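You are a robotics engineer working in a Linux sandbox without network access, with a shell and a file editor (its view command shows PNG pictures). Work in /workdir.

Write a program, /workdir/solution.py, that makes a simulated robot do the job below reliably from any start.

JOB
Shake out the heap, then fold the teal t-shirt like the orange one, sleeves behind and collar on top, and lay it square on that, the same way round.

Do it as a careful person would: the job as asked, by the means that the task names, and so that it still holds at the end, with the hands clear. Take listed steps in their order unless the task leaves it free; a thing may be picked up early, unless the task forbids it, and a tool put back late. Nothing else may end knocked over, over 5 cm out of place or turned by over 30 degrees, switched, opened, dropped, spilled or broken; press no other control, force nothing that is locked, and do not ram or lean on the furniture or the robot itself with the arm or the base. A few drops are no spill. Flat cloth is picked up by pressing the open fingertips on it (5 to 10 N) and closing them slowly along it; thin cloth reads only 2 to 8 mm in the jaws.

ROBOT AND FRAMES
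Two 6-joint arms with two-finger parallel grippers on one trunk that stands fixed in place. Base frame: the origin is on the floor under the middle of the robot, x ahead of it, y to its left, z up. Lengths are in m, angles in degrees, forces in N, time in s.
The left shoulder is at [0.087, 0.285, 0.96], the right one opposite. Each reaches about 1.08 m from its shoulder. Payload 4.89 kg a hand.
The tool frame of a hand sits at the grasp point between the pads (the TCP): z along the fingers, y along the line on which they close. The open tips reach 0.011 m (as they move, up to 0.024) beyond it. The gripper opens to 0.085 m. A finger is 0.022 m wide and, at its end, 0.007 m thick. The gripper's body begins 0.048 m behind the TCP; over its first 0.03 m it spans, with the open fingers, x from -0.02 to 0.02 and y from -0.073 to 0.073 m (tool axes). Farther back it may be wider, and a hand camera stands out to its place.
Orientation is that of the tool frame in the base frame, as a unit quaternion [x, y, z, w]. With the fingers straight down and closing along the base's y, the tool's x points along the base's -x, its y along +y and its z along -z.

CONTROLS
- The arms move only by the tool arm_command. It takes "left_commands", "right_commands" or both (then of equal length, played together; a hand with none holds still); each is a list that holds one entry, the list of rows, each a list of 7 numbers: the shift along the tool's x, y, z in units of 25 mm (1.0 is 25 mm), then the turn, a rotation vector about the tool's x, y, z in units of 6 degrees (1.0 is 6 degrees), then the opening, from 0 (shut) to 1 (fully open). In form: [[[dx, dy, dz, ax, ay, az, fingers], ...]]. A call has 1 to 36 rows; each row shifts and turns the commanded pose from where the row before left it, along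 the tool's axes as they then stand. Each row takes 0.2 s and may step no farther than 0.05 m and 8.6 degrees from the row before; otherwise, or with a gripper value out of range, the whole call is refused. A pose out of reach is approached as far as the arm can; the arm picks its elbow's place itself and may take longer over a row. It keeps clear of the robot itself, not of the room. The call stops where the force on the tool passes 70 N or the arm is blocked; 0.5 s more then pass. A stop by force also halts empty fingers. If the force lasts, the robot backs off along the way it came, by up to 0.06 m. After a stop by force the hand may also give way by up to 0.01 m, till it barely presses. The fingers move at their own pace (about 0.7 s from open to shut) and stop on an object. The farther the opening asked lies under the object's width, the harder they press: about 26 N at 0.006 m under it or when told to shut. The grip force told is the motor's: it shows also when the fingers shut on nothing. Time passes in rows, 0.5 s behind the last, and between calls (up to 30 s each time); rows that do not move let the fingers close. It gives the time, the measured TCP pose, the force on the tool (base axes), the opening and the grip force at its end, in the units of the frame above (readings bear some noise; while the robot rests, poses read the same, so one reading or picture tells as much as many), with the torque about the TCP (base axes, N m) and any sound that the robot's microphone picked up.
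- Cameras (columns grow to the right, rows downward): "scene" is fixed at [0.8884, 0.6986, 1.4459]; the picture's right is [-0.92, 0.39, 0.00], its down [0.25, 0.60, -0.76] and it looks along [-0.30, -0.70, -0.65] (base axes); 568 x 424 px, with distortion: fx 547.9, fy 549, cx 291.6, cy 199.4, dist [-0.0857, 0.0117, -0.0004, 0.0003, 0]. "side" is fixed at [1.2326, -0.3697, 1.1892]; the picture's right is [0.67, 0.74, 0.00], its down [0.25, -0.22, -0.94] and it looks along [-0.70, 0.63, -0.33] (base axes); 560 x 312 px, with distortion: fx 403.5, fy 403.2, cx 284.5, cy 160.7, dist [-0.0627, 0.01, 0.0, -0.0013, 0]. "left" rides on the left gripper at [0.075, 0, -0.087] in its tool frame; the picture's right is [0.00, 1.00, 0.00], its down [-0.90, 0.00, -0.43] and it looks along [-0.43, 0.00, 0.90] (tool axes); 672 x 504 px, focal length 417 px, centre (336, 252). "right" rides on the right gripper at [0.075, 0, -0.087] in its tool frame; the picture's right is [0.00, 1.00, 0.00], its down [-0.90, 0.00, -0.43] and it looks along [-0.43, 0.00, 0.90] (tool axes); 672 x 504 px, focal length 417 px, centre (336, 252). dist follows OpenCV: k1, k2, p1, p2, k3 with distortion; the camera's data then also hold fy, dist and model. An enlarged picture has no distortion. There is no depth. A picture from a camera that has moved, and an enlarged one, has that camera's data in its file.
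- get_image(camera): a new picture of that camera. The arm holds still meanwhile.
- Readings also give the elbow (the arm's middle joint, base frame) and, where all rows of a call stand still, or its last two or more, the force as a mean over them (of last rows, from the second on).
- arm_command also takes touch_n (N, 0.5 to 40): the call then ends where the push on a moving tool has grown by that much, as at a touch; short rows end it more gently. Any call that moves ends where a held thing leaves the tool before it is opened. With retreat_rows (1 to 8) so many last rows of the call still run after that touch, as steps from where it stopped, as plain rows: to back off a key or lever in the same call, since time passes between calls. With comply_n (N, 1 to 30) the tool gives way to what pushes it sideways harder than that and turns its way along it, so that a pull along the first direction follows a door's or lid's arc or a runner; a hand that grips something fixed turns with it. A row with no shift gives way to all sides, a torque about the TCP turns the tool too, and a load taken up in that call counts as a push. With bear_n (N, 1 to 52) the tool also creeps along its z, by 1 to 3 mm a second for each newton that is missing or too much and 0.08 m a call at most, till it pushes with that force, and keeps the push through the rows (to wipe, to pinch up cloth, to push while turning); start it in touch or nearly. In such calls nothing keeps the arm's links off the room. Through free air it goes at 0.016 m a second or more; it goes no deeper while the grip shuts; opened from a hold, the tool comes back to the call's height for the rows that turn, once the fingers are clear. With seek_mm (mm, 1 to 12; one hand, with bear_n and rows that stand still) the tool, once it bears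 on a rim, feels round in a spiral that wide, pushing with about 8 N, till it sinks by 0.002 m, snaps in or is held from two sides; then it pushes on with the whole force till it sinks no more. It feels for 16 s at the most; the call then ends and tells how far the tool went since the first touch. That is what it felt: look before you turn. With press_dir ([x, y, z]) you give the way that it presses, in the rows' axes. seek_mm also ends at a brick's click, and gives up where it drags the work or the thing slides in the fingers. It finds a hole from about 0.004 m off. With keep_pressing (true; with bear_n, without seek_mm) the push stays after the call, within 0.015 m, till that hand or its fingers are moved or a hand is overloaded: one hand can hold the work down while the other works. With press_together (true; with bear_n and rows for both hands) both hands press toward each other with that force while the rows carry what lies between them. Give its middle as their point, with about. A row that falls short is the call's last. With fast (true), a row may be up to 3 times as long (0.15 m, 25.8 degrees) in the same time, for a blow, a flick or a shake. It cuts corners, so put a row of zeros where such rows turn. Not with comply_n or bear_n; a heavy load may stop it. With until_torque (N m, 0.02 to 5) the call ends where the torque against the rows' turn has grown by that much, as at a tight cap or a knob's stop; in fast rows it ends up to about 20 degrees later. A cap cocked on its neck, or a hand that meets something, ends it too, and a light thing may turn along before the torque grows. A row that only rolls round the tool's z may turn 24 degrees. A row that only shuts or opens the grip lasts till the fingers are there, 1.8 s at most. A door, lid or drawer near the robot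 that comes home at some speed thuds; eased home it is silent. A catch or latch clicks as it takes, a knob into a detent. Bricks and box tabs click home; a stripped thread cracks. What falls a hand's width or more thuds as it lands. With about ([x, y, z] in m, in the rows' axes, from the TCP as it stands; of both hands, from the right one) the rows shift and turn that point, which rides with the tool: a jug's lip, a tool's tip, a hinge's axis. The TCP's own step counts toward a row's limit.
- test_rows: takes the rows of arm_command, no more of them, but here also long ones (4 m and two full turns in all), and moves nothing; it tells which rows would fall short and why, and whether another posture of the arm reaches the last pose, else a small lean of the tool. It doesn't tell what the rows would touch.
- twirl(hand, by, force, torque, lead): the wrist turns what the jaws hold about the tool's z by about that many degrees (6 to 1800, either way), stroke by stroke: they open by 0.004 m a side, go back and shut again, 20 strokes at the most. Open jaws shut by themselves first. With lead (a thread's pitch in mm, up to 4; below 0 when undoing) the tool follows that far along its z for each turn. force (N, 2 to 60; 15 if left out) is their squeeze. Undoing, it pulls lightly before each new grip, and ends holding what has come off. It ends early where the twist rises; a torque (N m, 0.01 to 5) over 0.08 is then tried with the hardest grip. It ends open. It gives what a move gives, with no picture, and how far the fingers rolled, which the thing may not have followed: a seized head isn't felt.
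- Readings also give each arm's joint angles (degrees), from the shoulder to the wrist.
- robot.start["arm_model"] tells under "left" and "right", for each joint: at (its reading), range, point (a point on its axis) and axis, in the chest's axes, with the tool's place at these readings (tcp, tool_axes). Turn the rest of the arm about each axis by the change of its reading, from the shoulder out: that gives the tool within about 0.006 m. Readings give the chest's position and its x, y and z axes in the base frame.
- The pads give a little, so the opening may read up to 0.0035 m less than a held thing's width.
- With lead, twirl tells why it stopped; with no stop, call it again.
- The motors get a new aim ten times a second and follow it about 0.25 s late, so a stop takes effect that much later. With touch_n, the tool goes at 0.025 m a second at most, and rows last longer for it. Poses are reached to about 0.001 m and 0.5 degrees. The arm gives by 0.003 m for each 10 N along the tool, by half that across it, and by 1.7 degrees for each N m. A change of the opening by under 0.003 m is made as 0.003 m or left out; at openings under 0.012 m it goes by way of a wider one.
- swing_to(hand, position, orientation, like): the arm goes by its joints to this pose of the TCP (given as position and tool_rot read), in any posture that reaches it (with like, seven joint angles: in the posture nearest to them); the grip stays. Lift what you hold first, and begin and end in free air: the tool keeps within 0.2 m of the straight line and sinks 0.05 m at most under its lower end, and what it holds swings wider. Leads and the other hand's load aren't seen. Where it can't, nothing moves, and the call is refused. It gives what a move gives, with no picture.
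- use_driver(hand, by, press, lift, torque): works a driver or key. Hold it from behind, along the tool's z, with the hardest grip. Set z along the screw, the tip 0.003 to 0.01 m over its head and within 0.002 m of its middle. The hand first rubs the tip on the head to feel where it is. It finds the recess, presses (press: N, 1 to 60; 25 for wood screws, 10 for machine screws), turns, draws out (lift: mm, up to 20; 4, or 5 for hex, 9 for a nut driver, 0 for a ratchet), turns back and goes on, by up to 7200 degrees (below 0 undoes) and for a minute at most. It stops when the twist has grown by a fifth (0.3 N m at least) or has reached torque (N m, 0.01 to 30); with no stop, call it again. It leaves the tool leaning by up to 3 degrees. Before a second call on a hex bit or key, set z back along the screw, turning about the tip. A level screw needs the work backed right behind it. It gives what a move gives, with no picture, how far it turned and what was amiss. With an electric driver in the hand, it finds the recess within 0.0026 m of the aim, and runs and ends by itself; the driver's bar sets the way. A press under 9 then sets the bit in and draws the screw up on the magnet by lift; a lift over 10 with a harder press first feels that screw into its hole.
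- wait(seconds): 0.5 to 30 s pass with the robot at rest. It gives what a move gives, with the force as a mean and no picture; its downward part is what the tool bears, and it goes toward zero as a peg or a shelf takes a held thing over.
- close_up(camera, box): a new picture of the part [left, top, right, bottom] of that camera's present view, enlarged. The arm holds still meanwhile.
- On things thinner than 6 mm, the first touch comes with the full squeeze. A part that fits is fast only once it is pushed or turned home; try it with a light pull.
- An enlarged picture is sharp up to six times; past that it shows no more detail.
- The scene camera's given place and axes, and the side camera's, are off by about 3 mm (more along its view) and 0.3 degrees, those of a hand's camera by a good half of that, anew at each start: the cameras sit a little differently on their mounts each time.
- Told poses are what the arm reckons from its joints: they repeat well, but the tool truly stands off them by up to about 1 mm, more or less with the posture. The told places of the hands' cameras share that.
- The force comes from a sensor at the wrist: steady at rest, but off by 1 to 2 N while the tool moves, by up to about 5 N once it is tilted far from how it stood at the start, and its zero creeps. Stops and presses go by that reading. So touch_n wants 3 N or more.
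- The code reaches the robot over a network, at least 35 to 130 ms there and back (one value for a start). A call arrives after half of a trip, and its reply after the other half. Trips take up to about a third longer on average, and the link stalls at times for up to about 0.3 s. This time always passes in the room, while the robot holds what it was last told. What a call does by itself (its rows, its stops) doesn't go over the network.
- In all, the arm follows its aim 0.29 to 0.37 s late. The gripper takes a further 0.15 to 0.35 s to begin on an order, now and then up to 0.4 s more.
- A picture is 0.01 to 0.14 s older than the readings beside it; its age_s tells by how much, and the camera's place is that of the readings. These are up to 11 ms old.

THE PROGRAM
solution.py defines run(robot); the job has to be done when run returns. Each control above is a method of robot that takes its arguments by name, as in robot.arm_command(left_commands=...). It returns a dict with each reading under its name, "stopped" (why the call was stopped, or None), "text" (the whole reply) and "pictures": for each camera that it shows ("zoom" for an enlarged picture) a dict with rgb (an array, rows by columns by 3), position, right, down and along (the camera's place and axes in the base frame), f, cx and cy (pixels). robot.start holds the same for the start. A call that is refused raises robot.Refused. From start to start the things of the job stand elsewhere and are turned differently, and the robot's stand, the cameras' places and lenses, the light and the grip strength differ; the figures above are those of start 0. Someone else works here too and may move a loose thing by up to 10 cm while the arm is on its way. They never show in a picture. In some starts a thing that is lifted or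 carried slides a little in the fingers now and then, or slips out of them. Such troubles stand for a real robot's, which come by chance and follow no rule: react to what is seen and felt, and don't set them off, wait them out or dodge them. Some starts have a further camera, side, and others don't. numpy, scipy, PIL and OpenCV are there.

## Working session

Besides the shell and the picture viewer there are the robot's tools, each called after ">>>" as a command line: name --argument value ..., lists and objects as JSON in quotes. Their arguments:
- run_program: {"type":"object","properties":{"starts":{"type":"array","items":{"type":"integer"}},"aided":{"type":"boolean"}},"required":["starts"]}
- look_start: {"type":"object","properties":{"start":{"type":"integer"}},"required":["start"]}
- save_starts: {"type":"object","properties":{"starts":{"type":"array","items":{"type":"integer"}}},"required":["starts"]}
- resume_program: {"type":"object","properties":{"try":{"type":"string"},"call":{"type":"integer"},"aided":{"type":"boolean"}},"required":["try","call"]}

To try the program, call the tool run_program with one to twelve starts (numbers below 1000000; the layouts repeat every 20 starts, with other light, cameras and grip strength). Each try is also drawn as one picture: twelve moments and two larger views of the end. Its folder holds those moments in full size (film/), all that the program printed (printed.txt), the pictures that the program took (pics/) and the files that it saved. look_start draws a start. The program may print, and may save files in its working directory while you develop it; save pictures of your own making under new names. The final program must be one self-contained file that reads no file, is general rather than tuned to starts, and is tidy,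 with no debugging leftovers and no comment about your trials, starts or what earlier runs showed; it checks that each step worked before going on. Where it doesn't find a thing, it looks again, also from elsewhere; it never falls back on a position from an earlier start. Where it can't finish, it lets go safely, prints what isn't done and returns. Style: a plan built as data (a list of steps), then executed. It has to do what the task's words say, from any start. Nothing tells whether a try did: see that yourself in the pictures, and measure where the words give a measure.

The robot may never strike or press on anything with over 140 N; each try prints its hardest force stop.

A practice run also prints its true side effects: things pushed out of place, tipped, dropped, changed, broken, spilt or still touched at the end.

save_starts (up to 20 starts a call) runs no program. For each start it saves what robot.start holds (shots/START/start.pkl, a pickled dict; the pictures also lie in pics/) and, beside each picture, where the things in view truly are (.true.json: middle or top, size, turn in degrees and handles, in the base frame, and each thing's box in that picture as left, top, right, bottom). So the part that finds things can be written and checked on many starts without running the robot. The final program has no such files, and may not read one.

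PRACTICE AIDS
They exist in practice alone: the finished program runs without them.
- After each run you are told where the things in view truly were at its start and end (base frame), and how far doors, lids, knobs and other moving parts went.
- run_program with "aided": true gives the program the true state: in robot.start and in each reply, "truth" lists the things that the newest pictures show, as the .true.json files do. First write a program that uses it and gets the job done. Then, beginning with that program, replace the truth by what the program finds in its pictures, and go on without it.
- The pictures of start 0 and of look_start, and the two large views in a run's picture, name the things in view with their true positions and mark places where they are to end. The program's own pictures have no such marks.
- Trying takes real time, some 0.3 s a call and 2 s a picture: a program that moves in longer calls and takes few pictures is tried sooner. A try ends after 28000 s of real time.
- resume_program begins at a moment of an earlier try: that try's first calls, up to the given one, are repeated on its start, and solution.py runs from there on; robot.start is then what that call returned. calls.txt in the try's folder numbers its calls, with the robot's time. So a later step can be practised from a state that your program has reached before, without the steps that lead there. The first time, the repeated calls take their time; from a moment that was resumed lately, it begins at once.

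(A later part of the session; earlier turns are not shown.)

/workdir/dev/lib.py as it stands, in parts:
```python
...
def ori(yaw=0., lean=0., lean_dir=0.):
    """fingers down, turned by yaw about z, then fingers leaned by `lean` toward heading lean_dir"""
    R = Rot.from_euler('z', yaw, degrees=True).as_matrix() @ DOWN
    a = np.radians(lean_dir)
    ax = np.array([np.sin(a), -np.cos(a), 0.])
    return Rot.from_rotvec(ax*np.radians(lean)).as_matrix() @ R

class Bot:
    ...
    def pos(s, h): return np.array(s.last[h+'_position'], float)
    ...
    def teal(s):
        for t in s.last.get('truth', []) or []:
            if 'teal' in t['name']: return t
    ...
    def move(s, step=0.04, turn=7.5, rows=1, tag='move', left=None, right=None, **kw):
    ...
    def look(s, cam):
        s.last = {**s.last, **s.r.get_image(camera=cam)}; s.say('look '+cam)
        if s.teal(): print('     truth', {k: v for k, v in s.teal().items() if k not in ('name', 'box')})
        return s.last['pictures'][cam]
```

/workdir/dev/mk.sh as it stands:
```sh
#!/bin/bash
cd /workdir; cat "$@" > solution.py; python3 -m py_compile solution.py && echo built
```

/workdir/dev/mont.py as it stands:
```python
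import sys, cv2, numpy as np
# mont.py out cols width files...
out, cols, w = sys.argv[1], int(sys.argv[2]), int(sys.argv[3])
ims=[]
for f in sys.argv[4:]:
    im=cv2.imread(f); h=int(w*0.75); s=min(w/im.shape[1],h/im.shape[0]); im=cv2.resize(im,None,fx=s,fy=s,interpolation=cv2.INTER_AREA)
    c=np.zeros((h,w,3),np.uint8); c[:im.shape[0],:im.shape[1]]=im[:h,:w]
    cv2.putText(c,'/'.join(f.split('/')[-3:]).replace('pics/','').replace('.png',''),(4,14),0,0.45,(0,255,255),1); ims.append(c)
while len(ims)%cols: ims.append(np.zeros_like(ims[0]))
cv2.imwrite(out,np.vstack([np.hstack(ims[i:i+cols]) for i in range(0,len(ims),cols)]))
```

View /workdir/mine/m.png

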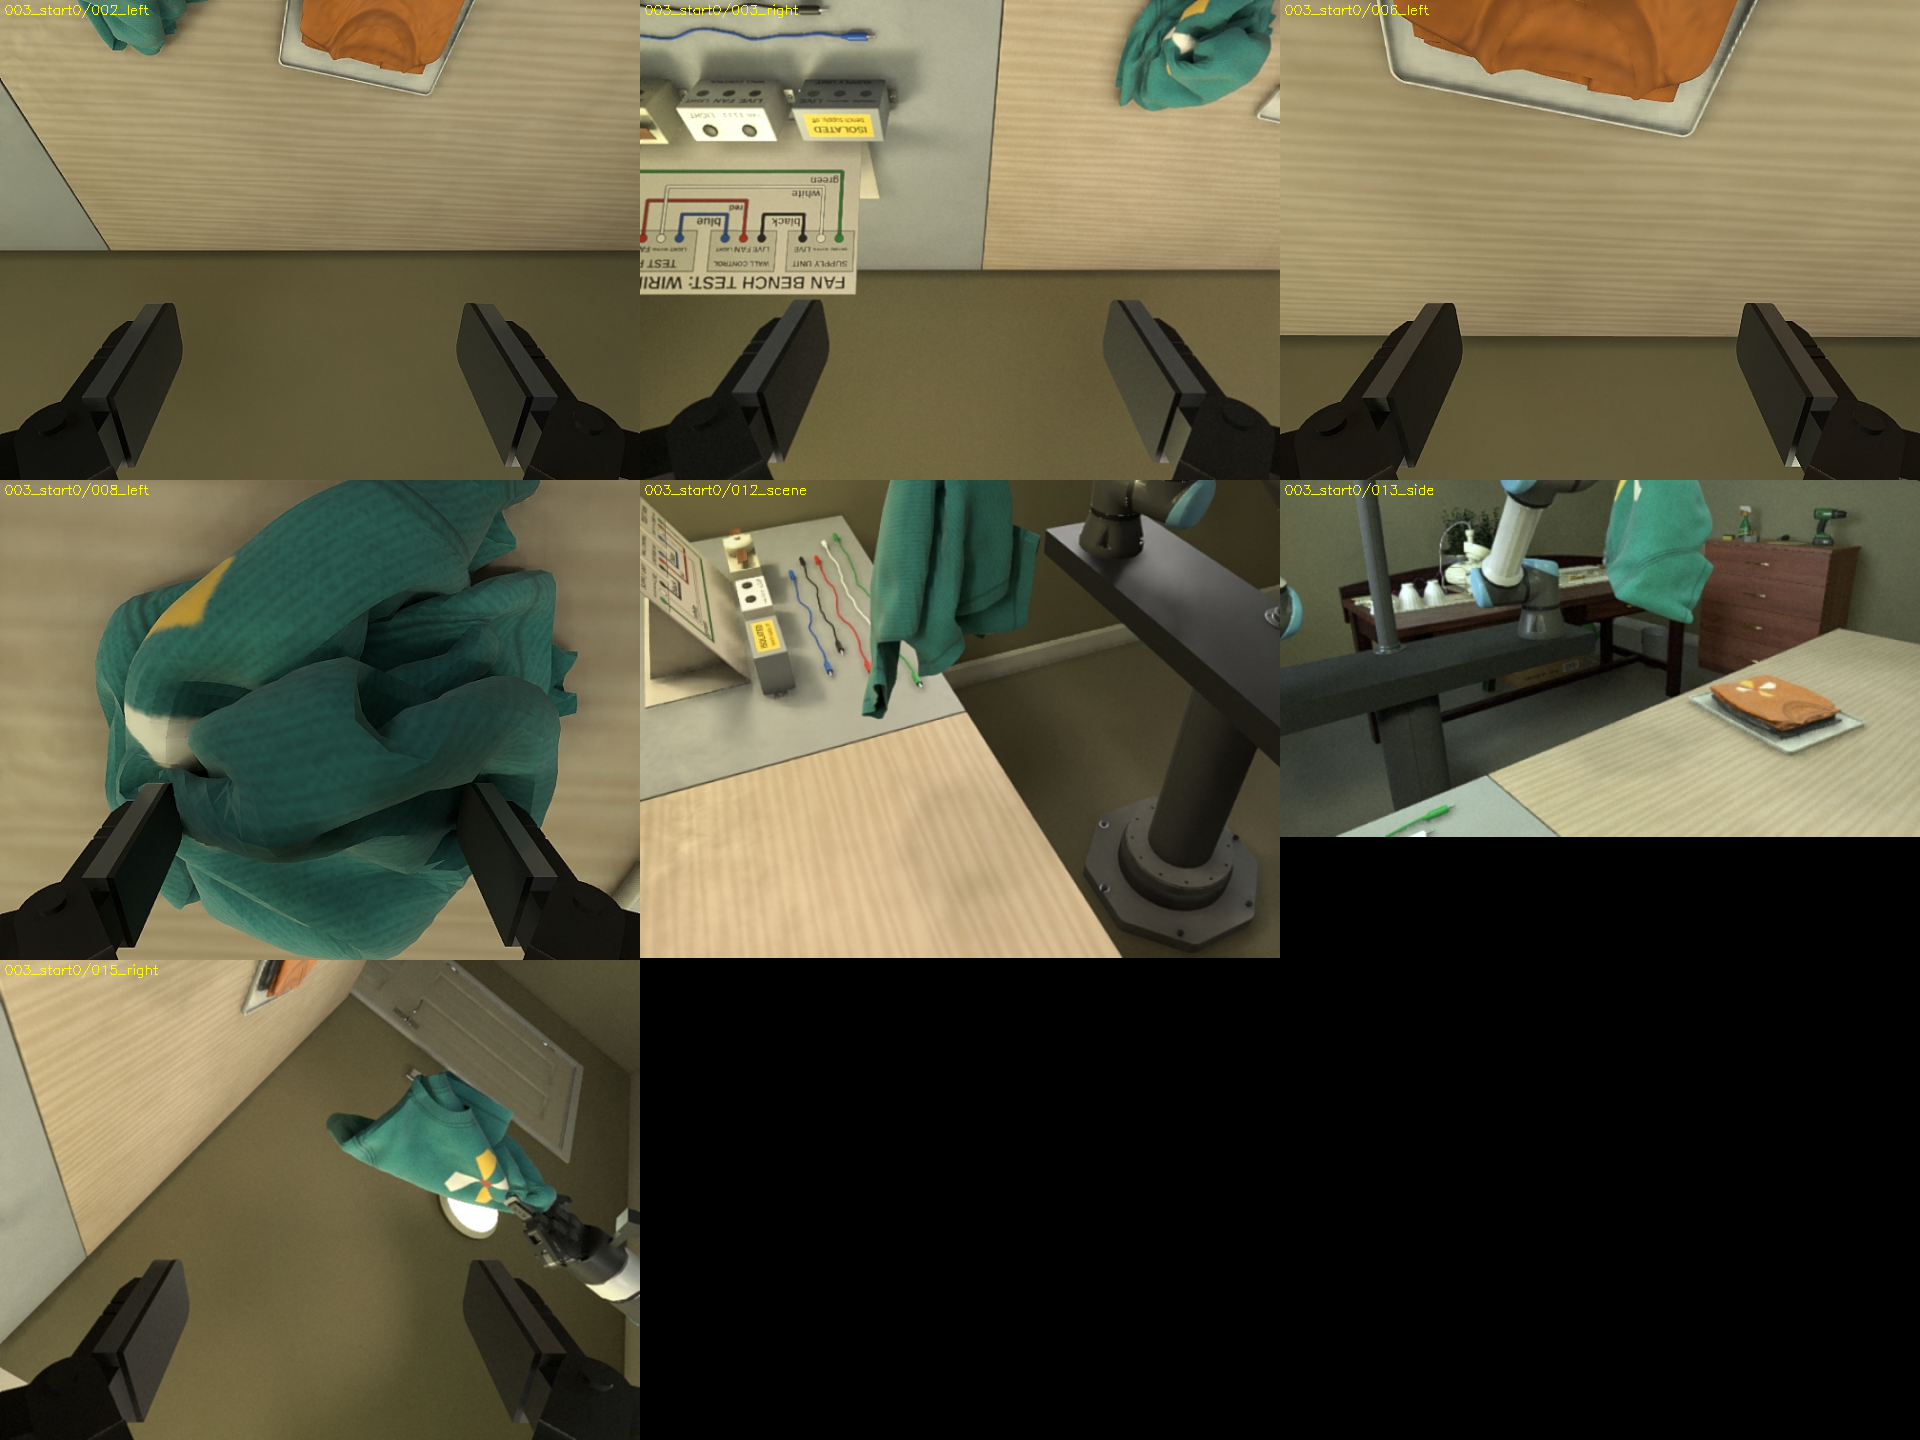

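View /workdir/mine/m.png

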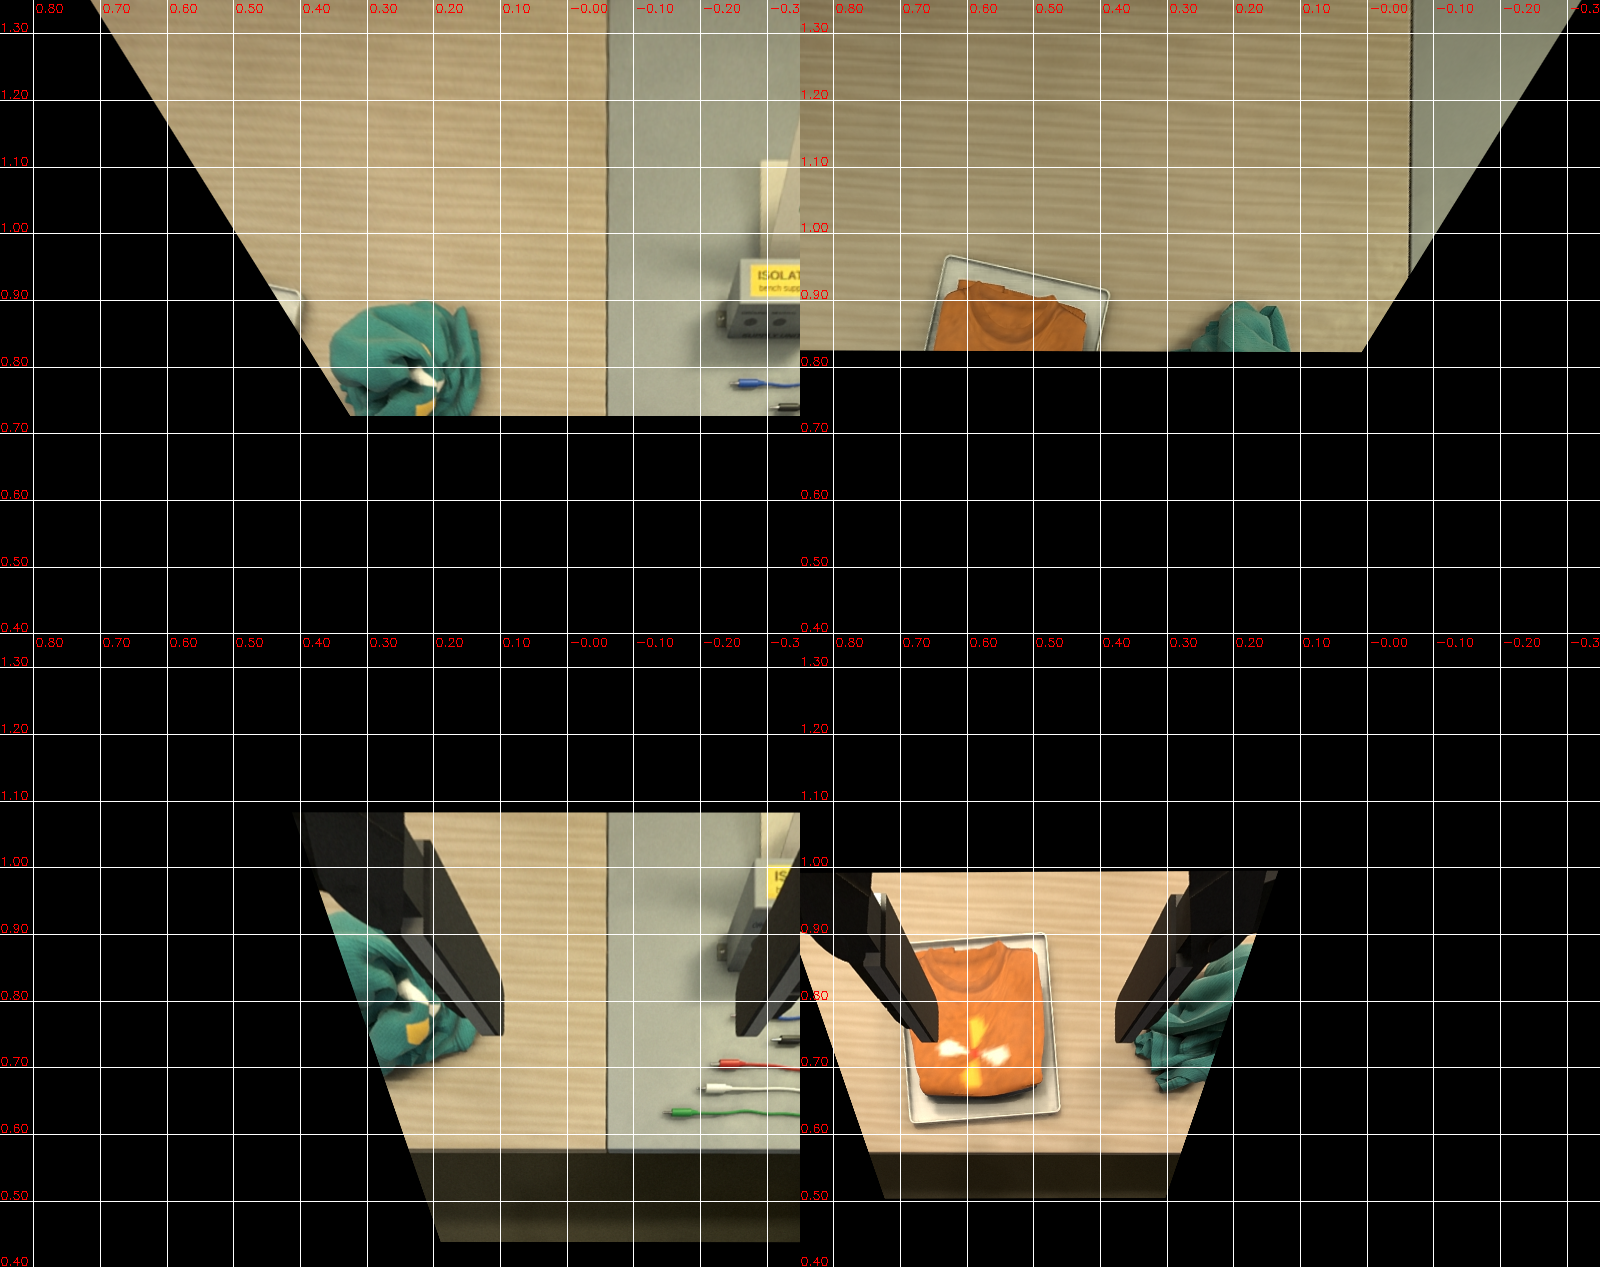

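```bash
cd /workdir; cat > dev/e2.py <<'E'
BASE = {'left': np.array([0.06, 0.42]), 'right': np.array([0.06, -0.42])}
def heading(h, p):
    d = np.array(p[:2])-BASE[h]; return np.degrees(np.arctan2(d[1], d[0]))
def side_ori(h, p, lean=80):
    a = heading(h, p) + (10 if h == 'right' else -10); return ori(a, lean, a)
def watch(b, h, target, dist=0.42):
    a = heading(h, target) + (10 if h == 'right' else -10); u = np.array([np.cos(np.radians(a)), np.sin(np.radians(a)), 0])
    return (np.array(target)-u*dist+[0, 0, 0.04], ori(a, 62, a), 1)
def air_grasp(b, h, p):
    R = side_ori(h, p); p = np.array(p)
    b.move(**{h: [(p-R[:, 2]*0.12, R, 1)]}, step=0.09, turn=15, fast=True, tag='pre')
    b.move(**{h: [(p, R, 1)]}, step=0.04, tag='in')
    b.move(**{h: (None, None, 0)}, tag='shut')
def run(robot):
    b = Bot(robot)
    variant = int(b.pos('left')[0] > 0.6)
    print('variant', variant)
    c = np.array(b.teal()['centre'])
    b.move(left=([c[0], c[1], 0.95], ori(0), 1), right=watch(b, 'right', [0.74, 0.14, 1.05]), step=0.05)
    b.move(left=([c[0], c[1], 0.83], ori(0), 1))
    b.move(left=(None, None, 0))
    b.move(left=([0.74, 0.16, 1.33], side_ori('left', [0.74, 0.16], 45), 0), step=0.05)
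    b.look('right')
    oc = np.array(b.teal()['own_corners'])
    k = int(np.argmin(oc[:, 2])) if variant == 0 else int(np.argmin(oc[:2, 2]))
    air_grasp(b, 'right', oc[k]+[0, 0, 0.015])
    b.look('right')
    b.move(left=(None, None, 1))
    b.move(left=watch(b, 'left', [0.72, 0.14, 1.15], 0.4), step=0.09, turn=15, fast=True)
    b.move(right=([0.72, 0.12, 1.48], side_ori('right', [0.72, 0.12], 90), 0), step=0.05)
    b.look('left')
    oc = np.array(b.teal()['own_corners'])
    k2 = int(np.argmin(oc[:, 2])) if variant == 0 else 1-k
    air_grasp(b, 'left', oc[k2]+[0, 0, 0.015 if variant == 0 else 0])
    b.look('left')
    w = 0.5 if variant == 0 else 0.28
    b.move(left=([0.72, 0.14+w/2, 1.3], ori(0, 50, 0), 0), right=([0.72, 0.14-w/2, 1.3], ori(0, 50, 0), 0), step=0.04)
    b.look('scene'); b.look('side')
E
dev/mk.sh dev/lib.py dev/e2.py
```

```text
built
```

>>> run_program --starts '[0,2,3,13]' --aided true

```text
start 0: the program ran to its end; ended at 32 s after 20 calls; force stops 0; side effects: te tee is still touched; picture: runs/004_start0/film.png
truly, at the start (base frame, m): teal t-shirt middle [0.781, 0.22, 0.775], its own corners (two of the hem, then the upper outer ends) [[0.862, 0.215, 0.742], [0.786, 0.197, 0.741], [0.764, 0.318, 0.741], [0.842, 0.147, 0.744]], the middle of its top edge [0.69, 0.273, 0.741], 17% lying open; green lead plug middle [0.633, -0.169, 0.746], turned -1.0 degrees; white lead plug middle [0.669, -0.219, 0.746], turned -1.0 degrees; red lead plug middle [0.705, -0.239, 0.746], turned -1.0 degrees; folded orange t-shirt middle [0.784, 0.542, 0.775], turned -102.0 degrees; blue lead plug middle [0.777, -0.269, 0.746], turned -1.0 degrees; black lead plug middle [0.741, -0.329, 0.746], turned -1.0 degrees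; folded grey t-shirt middle [0.788, 0.545, 0.754], turned -103.0 degrees; laundry tray middle [0.788, 0.542, 0.746], turned -102.0 degrees
truly, at the end (base frame, m): teal t-shirt middle [0.737, 0.115, 1.208], its own corners (two of the hem, then the upper outer ends) [[0.759, 0.199, 1.097], [0.729, 0.39, 1.281], [0.727, 0.192, 0.984], [0.748, -0.114, 1.267]], the middle of its top edge [0.753, -0.048, 1.134], 16% lying open
0.2, 2.3, 1.8] | stop None
  22.8 real  208.3 look left | L [0.4332, 0.3339, 1.2083] o0.0853 F[-0.3, 0.6, 0.0] | R [0.7202, 0.121, 1.4796] o0.0032 F[-0.2, 2.3, 1.8] | stop None
     truth {'centre': [0.709, 0.143, 1.253], 'corners': [[0.616, 0.093, 1.079], [0.684, 0.063, 1.127], [0.818, 0.167, 1.146], [0.681, 0.228, 1.043]], 'top_z': 1.507, 'own_corners': [[0.807, 0.129, 1.151], [0.68, 0.172, 0.987], [0.722, 0.159, 1.063], [0.753, 0.148, 1.473]], 'lies_open': 0.1, 'neck': [0.787, 0.145, 1.336]}
  24.8 real  223.0 pre | L [0.579, 0.2336, 1.0235] o0.0853 F[0.7, 1.2, -0.4] | R [0.7198, 0.1204, 1.4804] o0.0032 F[-0.5, 1.9, 1.6] | stop None
  26.3 real  233.0 in | L [0.6801, 0.1711, 1.0025] o0.0853 F[0.2, 0.8, -0.7] | R [0.7199, 0.1205, 1.4802] o0.0032 F[-0.6, 2.3, 1.5] | stop None
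  29.0 real  265.0 shut | L [0.6803, 0.1716, 1.0022] o0.0024 F[0.2, 0.9, -1.3] | R [0.72, 0.1208, 1.4801] o0.0032 F[0.0, 2.4, 1.8] | stop None
  29.0 real  267.5 look left | L [0.6803, 0.1716, 1.0022] o0.0024 F[0.2, 0.9, -1.3] | R [0.72, 0.1208, 1.4801] o0.0032 F[0.0, 2.4, 1.8] | stop None
     truth {'centre': [0.714, 0.142, 1.253], 'corners': [[0.64, 0.083, 1.09], [0.801, 0.115, 1.284], [0.81, 0.159, 1.144], [0.673, 0.222, 1.05]], 'top_z': 1.508, 'own_corners': [[0.808, 0.12, 1.153], [0.695, 0.163, 0.99], [0.73, 0.16, 1.064], [0.753, 0.148, 1.473]], 'lies_open': 0.1, 'neck': [0.786, 0.142, 1.337]}
  31.9 real  313.4 move | L [0.7197, 0.3896, 1.3007] o0.0024 F[0.2, 0.8, -0.8] | R [0.7196, -0.1111, 1.3003] o0.0032 F[-0.4, 3.1, 1.5] | stop None
  31.9 real  317.6 look scene | L [0.7197, 0.3896, 1.3007] o0.0024 F[0.2, 0.8, -0.8] | R [0.7196, -0.1111, 1.3003] o0.0032 F[-0.4, 3.1, 1.5] | stop None
     truth {'centre': [0.738, 0.115, 1.209], 'corners': [[0.715, 0.39, 1.311], [0.707, -0.11, 1.304], [0.777, -0.114, 1.275], [0.754, 0.392, 1.297]], 'top_z': 1.328, 'own_corners': [[0.767, 0.199, 1.098], [0.729, 0.39, 1.281], [0.728, 0.192, 0.985], [0.748, -0.115, 1.267]], 'lies_open': 0.17, 'neck': [0.761, -0.047, 1.135]}
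  31.9 real  320.1 look side | L [0.7197, 0.3896, 1.3007] o0.0024 F[0.2, 0.8, -0.8] | R [0.7196, -0.1111, 1.3003] o0.0032 F[-0.4, 3.1, 1.5] | stop None
     truth {'centre': [0.737, 0.116, 1.208], 'corners': [[0.715, 0.39, 1.311], [0.707, -0.109, 1.304], [0.777, -0.113, 1.275], [0.754, 0.392, 1.296]], 'top_z': 1.328, 'own_corners': [[0.763, 0.199, 1.097], [0.729, 0.39, 1.281], [0.728, 0.192, 0.985], [0.748, -0.114, 1.267]], 'lies_open': 0.16, 'neck': [0.755, -0.047, 1.134]}

start 2: the program ran to its end; ended at 33 s after 20 calls; force stops 0; side effects: te tee is still touched; picture: runs/004_start2/film.png
truly, at the start (base frame, m): teal t-shirt middle [0.799, 0.24, 0.775], its own corners (two of the hem, then the upper outer ends) [[0.718, 0.245, 0.742], [0.794, 0.263, 0.741], [0.816, 0.142, 0.741], [0.738, 0.313, 0.744]], the middle of its top edge [0.89, 0.187, 0.741], 17% lying open; green lead plug middle [0.633, -0.169, 0.746], turned -1.0 degrees; white lead plug middle [0.669, -0.219, 0.746], turned -1.0 degrees; red lead plug middle [0.705, -0.239, 0.746], turned -1.0 degrees; blue lead plug middle [0.777, -0.269, 0.746], turned -1.0 degrees; folded orange t-shirt middle [0.767, 0.633, 0.775], turned -78.0 degrees; black lead plug middle [0.741, -0.329, 0.746], turned -1.0 degrees; folded grey t-shirt middle [0.77, 0.637, 0.754], turned -80.0 degrees; laundry tray middle [0.771, 0.634, 0.746], turned -79.0 degrees
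truly, at the end (base frame, m): teal t-shirt middle [0.735, 0.248, 1.247], its own corners (two of the hem, then the upper outer ends) [[0.709, 0.003, 1.284], [0.755, 0.265, 1.272], [0.777, 0.285, 1.027], [0.647, 0.265, 1.237]], the middle of its top edge [0.69, 0.338, 1.128], 16% lying open
 -1.6, -6.7] | stop None
  22.2 real  202.8 look left | L [0.4369, 0.3276, 1.2087] o0.0849 F[-2.7, 0.8, 2.6] | R [0.7188, 0.1206, 1.4804] o0.0023 F[1.4, -1.6, -6.7] | stop None
     truth {'centre': [0.737, 0.142, 1.231], 'corners': [[0.674, 0.117, 1.115], [0.776, 0.071, 1.259], [0.833, 0.154, 1.02], [0.712, 0.222, 1.054]], 'top_z': 1.516, 'own_corners': [[0.72, 0.123, 1.463], [0.769, 0.069, 1.25], [0.817, 0.162, 1.006], [0.723, 0.074, 1.146]], 'lies_open': 0.09, 'neck': [0.729, 0.223, 1.052]}
  24.1 real  216.7 pre | L [0.6733, 0.1383, 1.271] o0.0849 F[-3.3, 1.6, 3.6] | R [0.7199, 0.1204, 1.4793] o0.0023 F[1.4, -1.1, -6.2] | stop None
  25.6 real  229.2 in | L [0.7688, 0.0698, 1.2507] o0.0849 F[-4.3, 1.8, 4.1] | R [0.7189, 0.1203, 1.4803] o0.0023 F[1.7, -1.5, -6.8] | stop None
  30.1 real  286.4 shut | L [0.7689, 0.0693, 1.2509] o0.0048 F[-4.0, 1.7, 3.6] | R [0.7191, 0.1205, 1.48] o0.0023 F[2.0, -1.8, -7.1] | stop None
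  30.1 real  288.1 look left | L [0.7689, 0.0693, 1.2509] o0.0048 F[-4.0, 1.7, 3.6] | R [0.7191, 0.1205, 1.48] o0.0023 F[2.0, -1.8, -7.1] | stop None
     truth {'centre': [0.782, 0.082, 1.244], 'corners': [[0.716, 0.068, 1.158], [0.836, -0.019, 1.06], [0.87, 0.105, 1.12], [0.714, 0.148, 1.48]], 'top_z': 1.517, 'own_corners': [[0.721, 0.123, 1.462], [0.76, 0.034, 1.262], [0.847, 0.091, 1.016], [0.722, 0.072, 1.157]], 'lies_open': 0.1, 'neck': [0.777, 0.067, 1.067]}
  32.6 real  344.3 move | L [0.7202, 0.279, 1.2999] o0.0053 F[-2.0, -9.0, -1.1] | R [0.718, 0.0029, 1.3004] o0.0028 F[1.7, 8.7, -2.9] | stop None
  32.6 real  347.6 look scene | L [0.7202, 0.279, 1.2999] o0.0053 F[-2.0, -9.0, -1.1] | R [0.718, 0.0029, 1.3004] o0.0028 F[1.7, 8.7, -2.9] | stop None
     truth {'centre': [0.734, 0.249, 1.247], 'corners': [[0.633, 0.293, 1.207], [0.704, 0.003, 1.318], [0.749, 0.008, 1.304], [0.753, 0.373, 1.109]], 'top_z': 1.341, 'own_corners': [[0.709, 0.004, 1.284], [0.755, 0.265, 1.273], [0.77, 0.277, 1.027], [0.646, 0.265, 1.238]], 'lies_open': 0.16, 'neck': [0.685, 0.342, 1.13]}
  32.6 real  349.4 look side | L [0.7202, 0.279, 1.2999] o0.0053 F[-2.0, -9.0, -1.1] | R [0.718, 0.0029, 1.3004] o0.0028 F[1.7, 8.7, -2.9] | stop None
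     truth {'centre': [0.735, 0.249, 1.247], 'corners': [[0.633, 0.291, 1.207], [0.704, 0.003, 1.318], [0.749, 0.008, 1.304], [0.755, 0.36, 1.119]], 'top_z': 1.341, 'own_corners': [[0.709, 0.004, 1.284], [0.755, 0.265, 1.272], [0.775, 0.283, 1.027], [0.647, 0.264, 1.237]], 'lies_open': 0.16, 'neck': [0.689, 0.338, 1.128]}

start 3: the program ran to its end; ended at 31 s after 20 calls; force stops 0; side effects: te tee is still touched; picture: runs/004_start3/film.png
truly, at the start (base frame, m): teal t-shirt middle [0.781, 0.22, 0.775], its own corners (two of the hem, then the upper outer ends) [[0.862, 0.215, 0.742], [0.786, 0.197, 0.741], [0.764, 0.318, 0.741], [0.842, 0.147, 0.744]], the middle of its top edge [0.69, 0.273, 0.741], 17% lying open; folded orange t-shirt middle [0.781, 0.591, 0.775], turned -85.0 degrees; folded grey t-shirt middle [0.784, 0.595, 0.754], turned -86.0 degrees; laundry tray middle [0.785, 0.592, 0.746], turned -85.0 degrees; green lead plug middle [0.633, -0.169, 0.746], turned -1.0 degrees; white lead plug middle [0.669, -0.219, 0.746], turned -1.0 degrees; red lead plug middle [0.705, -0.239, 0.746], turned -1.0 degrees; blue lead plug middle [0.777, -0.269, 0.746], turned -1.0 degrees; black lead plug middle [0.741, -0.329, 0.746], turned -1.0 degrees
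truly, at the end (base frame, m): teal t-shirt middle [0.727, 0.102, 1.18], its own corners (two of the hem, then the upper outer ends) [[0.823, 0.129, 1.045], [0.732, 0.28, 1.298], [0.754, 0.142, 0.956], [0.706, -0.025, 1.224]], the middle of its top edge [0.718, 0.004, 1.167], 22% lying open
.6] | stop None
  22.7 real  221.8 look left | L [0.4342, 0.3314, 1.2094] o0.0851 F[1.8, 0.6, -1.9] | R [0.7191, 0.1212, 1.4802] o0.0034 F[0.5, -1.5, -0.6] | stop None
     truth {'centre': [0.716, 0.148, 1.31], 'corners': [[0.611, 0.116, 1.132], [0.651, 0.086, 1.162], [0.798, 0.188, 1.317], [0.772, 0.248, 1.226]], 'top_z': 1.505, 'own_corners': [[0.772, 0.248, 1.226], [0.656, 0.167, 1.055], [0.723, 0.203, 1.133], [0.765, 0.128, 1.413]], 'lies_open': 0.11, 'neck': [0.768, 0.148, 1.369]}
  24.6 real  236.2 pre | L [0.5568, 0.2308, 1.0755] o0.0851 F[1.9, 0.0, -0.9] | R [0.7204, 0.1205, 1.48] o0.0034 F[0.3, -1.6, -0.4] | stop None
  26.0 real  251.8 in | L [0.6559, 0.1663, 1.0555] o0.0851 F[2.2, 0.8, -1.7] | R [0.7198, 0.1213, 1.4801] o0.0034 F[0.7, -1.5, -0.3] | stop None
  27.9 real  283.0 shut | L [0.6559, 0.1665, 1.0555] o0.0023 F[2.4, 0.8, -1.6] | R [0.7199, 0.1213, 1.48] o0.0034 F[0.5, -1.7, -0.3] | stop None
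  27.9 real  285.5 look left | L [0.6559, 0.1665, 1.0555] o0.0023 F[2.4, 0.8, -1.6] | R [0.7199, 0.1213, 1.48] o0.0034 F[0.5, -1.7, -0.3] | stop None
     truth {'centre': [0.722, 0.146, 1.31], 'corners': [[0.622, 0.118, 1.129], [0.657, 0.086, 1.161], [0.806, 0.182, 1.319], [0.784, 0.243, 1.227]], 'top_z': 1.505, 'own_corners': [[0.784, 0.243, 1.227], [0.666, 0.16, 1.06], [0.74, 0.199, 1.132], [0.766, 0.127, 1.413]], 'lies_open': 0.1, 'neck': [0.771, 0.145, 1.37]}
  30.6 real  334.0 move | L [0.7196, 0.2802, 1.3003] o0.0023 F[1.3, -0.2, -1.1] | R [0.7198, -0.0005, 1.3] o0.0034 F[-0.4, -0.6, -0.7] | stop None
  30.6 real  337.2 look scene | L [0.7196, 0.2802, 1.3003] o0.0023 F[1.3, -0.2, -1.1] | R [0.7198, -0.0005, 1.3] o0.0034 F[-0.4, -0.6, -0.7] | stop None
     truth {'centre': [0.729, 0.101, 1.18], 'corners': [[0.638, 0.184, 1.194], [0.671, -0.015, 1.251], [0.777, -0.019, 1.277], [0.757, 0.279, 1.299]], 'top_z': 1.331, 'own_corners': [[0.824, 0.128, 1.045], [0.732, 0.28, 1.298], [0.764, 0.141, 0.958], [0.706, -0.025, 1.224]], 'lies_open': 0.23, 'neck': [0.735, -0.005, 1.164]}
  30.6 real  339.6 look side | L [0.7196, 0.2802, 1.3003] o0.0023 F[1.3, -0.2, -1.1] | R [0.7198, -0.0005, 1.3] o0.0034 F[-0.4, -0.6, -0.7] | stop None
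     truth {'centre': [0.727, 0.102, 1.18], 'corners': [[0.637, 0.183, 1.195], [0.671, -0.014, 1.251], [0.782, -0.013, 1.278], [0.757, 0.279, 1.299]], 'top_z': 1.331, 'own_corners': [[0.822, 0.129, 1.045], [0.732, 0.28, 1.298], [0.756, 0.141, 0.957], [0.706, -0.025, 1.224]], 'lies_open': 0.22, 'neck': [0.721, 0.003, 1.166]}

start 13: the program ran to its end; ended at 33 s after 20 calls; force stops 0; side effects: te tee is still touched; picture: runs/004_start13/film.png
truly, at the start (base frame, m): teal t-shirt middle [0.799, 0.24, 0.775], its own corners (two of the hem, then the upper outer ends) [[0.718, 0.245, 0.742], [0.794, 0.263, 0.741], [0.816, 0.142, 0.741], [0.738, 0.313, 0.744]], the middle of its top edge [0.89, 0.187, 0.741], 17% lying open; green lead plug middle [0.633, -0.169, 0.746], turned -1.0 degrees; white lead plug middle [0.669, -0.219, 0.746], turned -1.0 degrees; red lead plug middle [0.705, -0.239, 0.746], turned -1.0 degrees; blue lead plug middle [0.777, -0.269, 0.746], turned -1.0 degrees; black lead plug middle [0.741, -0.329, 0.746], turned -1.0 degrees; folded orange t-shirt middle [0.758, 0.591, 0.775], turned -83.0 degrees; folded grey t-shirt middle [0.761, 0.595, 0.754], turned -85.0 degrees; laundry tray middle [0.762, 0.593, 0.746], turned -84.0 degrees
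truly, at the end (base frame, m): teal t-shirt middle [0.733, 0.084, 1.191], its own corners (two of the hem, then the upper outer ends) [[0.659, 0.146, 1.126], [0.732, 0.38, 1.271], [0.768, 0.197, 0.97], [0.715, -0.11, 1.281]], the middle of its top edge [0.764, -0.055, 1.075], 24% lying open
e
  23.1 real  212.8 look left | L [0.4356, 0.3306, 1.2094] o0.0852 F[0.1, 2.9, -2.7] | R [0.7179, 0.1202, 1.4805] o0.0024 F[-2.9, -2.7, -1.5] | stop None
     truth {'centre': [0.735, 0.106, 1.24], 'corners': [[0.649, 0.041, 1.102], [0.73, 0.026, 1.005], [0.8, 0.173, 1.166], [0.695, 0.176, 1.178]], 'top_z': 1.503, 'own_corners': [[0.705, 0.177, 1.179], [0.731, 0.039, 0.991], [0.729, 0.12, 1.028], [0.723, 0.126, 1.463]], 'lies_open': 0.11, 'neck': [0.744, 0.171, 1.263]}
  25.1 real  228.0 pre | L [0.6386, 0.1138, 1.0266] o0.0852 F[-0.1, 4.0, -4.1] | R [0.7189, 0.1204, 1.4804] o0.0024 F[-2.5, -2.6, -1.4] | stop None
  26.6 real  239.1 in | L [0.7309, 0.0388, 1.0066] o0.0852 F[-0.1, 4.0, -4.3] | R [0.7185, 0.1206, 1.4811] o0.0024 F[-3.9, -2.2, -2.1] | stop None
  29.2 real  281.0 shut | L [0.731, 0.0388, 1.0066] o0.0016 F[-0.6, 4.1, -4.2] | R [0.7185, 0.1209, 1.4811] o0.0024 F[-3.7, -2.1, -2.2] | stop None
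  29.2 real  284.3 look left | L [0.731, 0.0388, 1.0066] o0.0016 F[-0.6, 4.1, -4.2] | R [0.7185, 0.1209, 1.4811] o0.0024 F[-3.7, -2.1, -2.2] | stop None
     truth {'centre': [0.738, 0.104, 1.241], 'corners': [[0.661, 0.053, 1.104], [0.761, 0.003, 1.003], [0.793, 0.174, 1.171], [0.739, 0.191, 1.208]], 'top_z': 1.503, 'own_corners': [[0.71, 0.174, 1.178], [0.759, 0.012, 0.996], [0.745, 0.107, 1.029], [0.723, 0.127, 1.464]], 'lies_open': 0.12, 'neck': [0.733, 0.168, 1.264]}
  32.4 real  353.9 move | L [0.7201, 0.3901, 1.2992] o0.0016 F[0.4, -1.1, -2.5] | R [0.7188, -0.1104, 1.2999] o0.0024 F[-0.8, 1.3, -0.3] | stop None
  32.4 real  358.1 look scene | L [0.7201, 0.3901, 1.2992] o0.0016 F[0.4, -1.1, -2.5] | R [0.7188, -0.1104, 1.2999] o0.0024 F[-0.8, 1.3, -0.3] | stop None
     truth {'centre': [0.733, 0.084, 1.191], 'corners': [[0.733, 0.39, 1.297], [0.693, -0.128, 1.299], [0.78, -0.113, 1.264], [0.747, 0.39, 1.289]], 'top_z': 1.33, 'own_corners': [[0.675, 0.144, 1.122], [0.732, 0.381, 1.271], [0.768, 0.198, 0.971], [0.715, -0.11, 1.281]], 'lies_open': 0.23, 'neck': [0.767, -0.054, 1.076]}
  32.4 real  359.7 look side | L [0.7201, 0.3901, 1.2992] o0.0016 F[0.4, -1.1, -2.5] | R [0.7188, -0.1104, 1.2999] o0.0024 F[-0.8, 1.3, -0.3] | stop None
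     truth {'centre': [0.733, 0.084, 1.191], 'corners': [[0.733, 0.39, 1.297], [0.693, -0.128, 1.299], [0.78, -0.114, 1.264], [0.747, 0.39, 1.289]], 'top_z': 1.33, 'own_corners': [[0.663, 0.145, 1.125], [0.732, 0.38, 1.271], [0.768, 0.198, 0.971], [0.715, -0.11, 1.281]], 'lies_open': 0.24, 'neck': [0.764, -0.055, 1.075]}
```

```bash
cd /workdir; for d in runs/00[4-9]*; do echo $d; grep real $d/printed.txt | tail -1 | cut -c1-100; ls -l --time-style=full-iso $d/solution.py $d/film.png | cut -c30-; done
```

```text
runs/004_start0
  31.9 real  320.1 look side | L [0.7197, 0.3896, 1.3007] o0.0024 F[0.2, 0.8, -0.8] | R [0.7196, -0.
731 1970-01-01 00:00:00.000000000 +0000 runs/004_start0/film.png
700 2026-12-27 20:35:47.376008604 +0000 runs/004_start0/solution.py
runs/004_start13
  32.4 real  359.7 look side | L [0.7201, 0.3901, 1.2992] o0.0016 F[0.4, -1.1, -2.5] | R [0.7188, -0
962 1970-01-01 00:00:00.000000000 +0000 runs/004_start13/film.png
700 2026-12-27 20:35:47.753545894 +0000 runs/004_start13/solution.py
runs/004_start2
  32.6 real  349.4 look side | L [0.7202, 0.279, 1.2999] o0.0053 F[-2.0, -9.0, -1.1] | R [0.718, 0.0
90 1970-01-01 00:00:00.000000000 +0000 runs/004_start2/film.png
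00 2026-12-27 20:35:46.346131137 +0000 runs/004_start2/solution.py
runs/004_start3
  30.6 real  339.6 look side | L [0.7196, 0.2802, 1.3003] o0.0023 F[1.3, -0.2, -1.1] | R [0.7198, -0
695 1970-01-01 00:00:00.000000000 +0000 runs/004_start3/film.png
700 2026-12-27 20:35:47.062831260 +0000 runs/004_start3/solution.py
```

```bash
cd /workdir; python3 dev/mont.py mine/m.png 4 480 $(for s in 0 2 3 13; do ls runs/004_start$s/pics/*.png | grep -v 000_ | grep -v scene | sed -n '1p;3p;4p;5p'; done); grep -h -A1 "look right" runs/004_start0/printed.txt | cut -c1-400; grep -h real runs/004_start0/printed.txt | cut -c1-40 | head -14
```

```text
  10.2 real   74.4 look right | L [0.7417, 0.1617, 1.3299] o0.0084 F[-0.6, 0.1, -1.0] | R [0.467, -0.1793, 1.0895] o0.0853 F[-0.8, 1.7, 2.6] | stop None
     truth {'centre': [0.783, 0.137, 1.214], 'corners': [[0.713, 0.186, 1.115], [0.736, 0.057, 1.089], [0.879, 0.114, 1.151], [0.854, 0.19, 1.18]], 'top_z': 1.348, 'own_corners': [[0.849, 0.139, 1.141], [0.782, 0.103, 1.216], [0.775, 0.184, 1.095], [0.842, 0.089, 1.07]], 'lies_open': 0.11, 'neck': [0.713, 0.186, 1.115]}
--
  16.4 real  153.5 look right | L [0.741, 0.1615, 1.3299] o0.0084 F[-0.3, 0.5, -0.8] | R [0.8415, 0.089, 1.0857] o0.0032 F[-0.7, 2.6, 2.7] | stop None
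     truth {'centre': [0.792, 0.146, 1.214], 'corners': [[0.716, 0.191, 1.316], [0.731, 0.132, 1.228], [0.875, 0.108, 1.093], [0.851, 0.209, 1.178]], 'top_z': 1.347, 'own_corners': [[0.853, 0.164, 1.139], [0.803, 0.109, 1.213], [0.772, 0.192, 1.096], [0.871, 0.119, 1.074]], 'lies_open': 0.1, 'neck': [0.711, 0.178, 1.113]}
   3.1 real    2.6 move | L [0.7808, 0.2
   4.4 real    7.3 move | L [0.7809, 0.2
   7.3 real   31.3 move | L [0.7808, 0.2
  10.2 real   71.9 move | L [0.7417, 0.1
  10.2 real   74.4 look right | L [0.741
  12.0 real  103.6 pre | L [0.7416, 0.16
  13.5 real  122.5 in | L [0.741, 0.1616
  16.4 real  151.6 shut | L [0.741, 0.16
  16.4 real  153.5 look right | L [0.741
  18.2 real  173.0 move | L [0.7411, 0.1
  20.3 real  186.3 move | L [0.433, 0.33
  22.8 real  206.4 move | L [0.4332, 0.3
  22.8 real  208.3 look left | L [0.4332
  24.8 real  223.0 pre | L [0.579, 0.233
```

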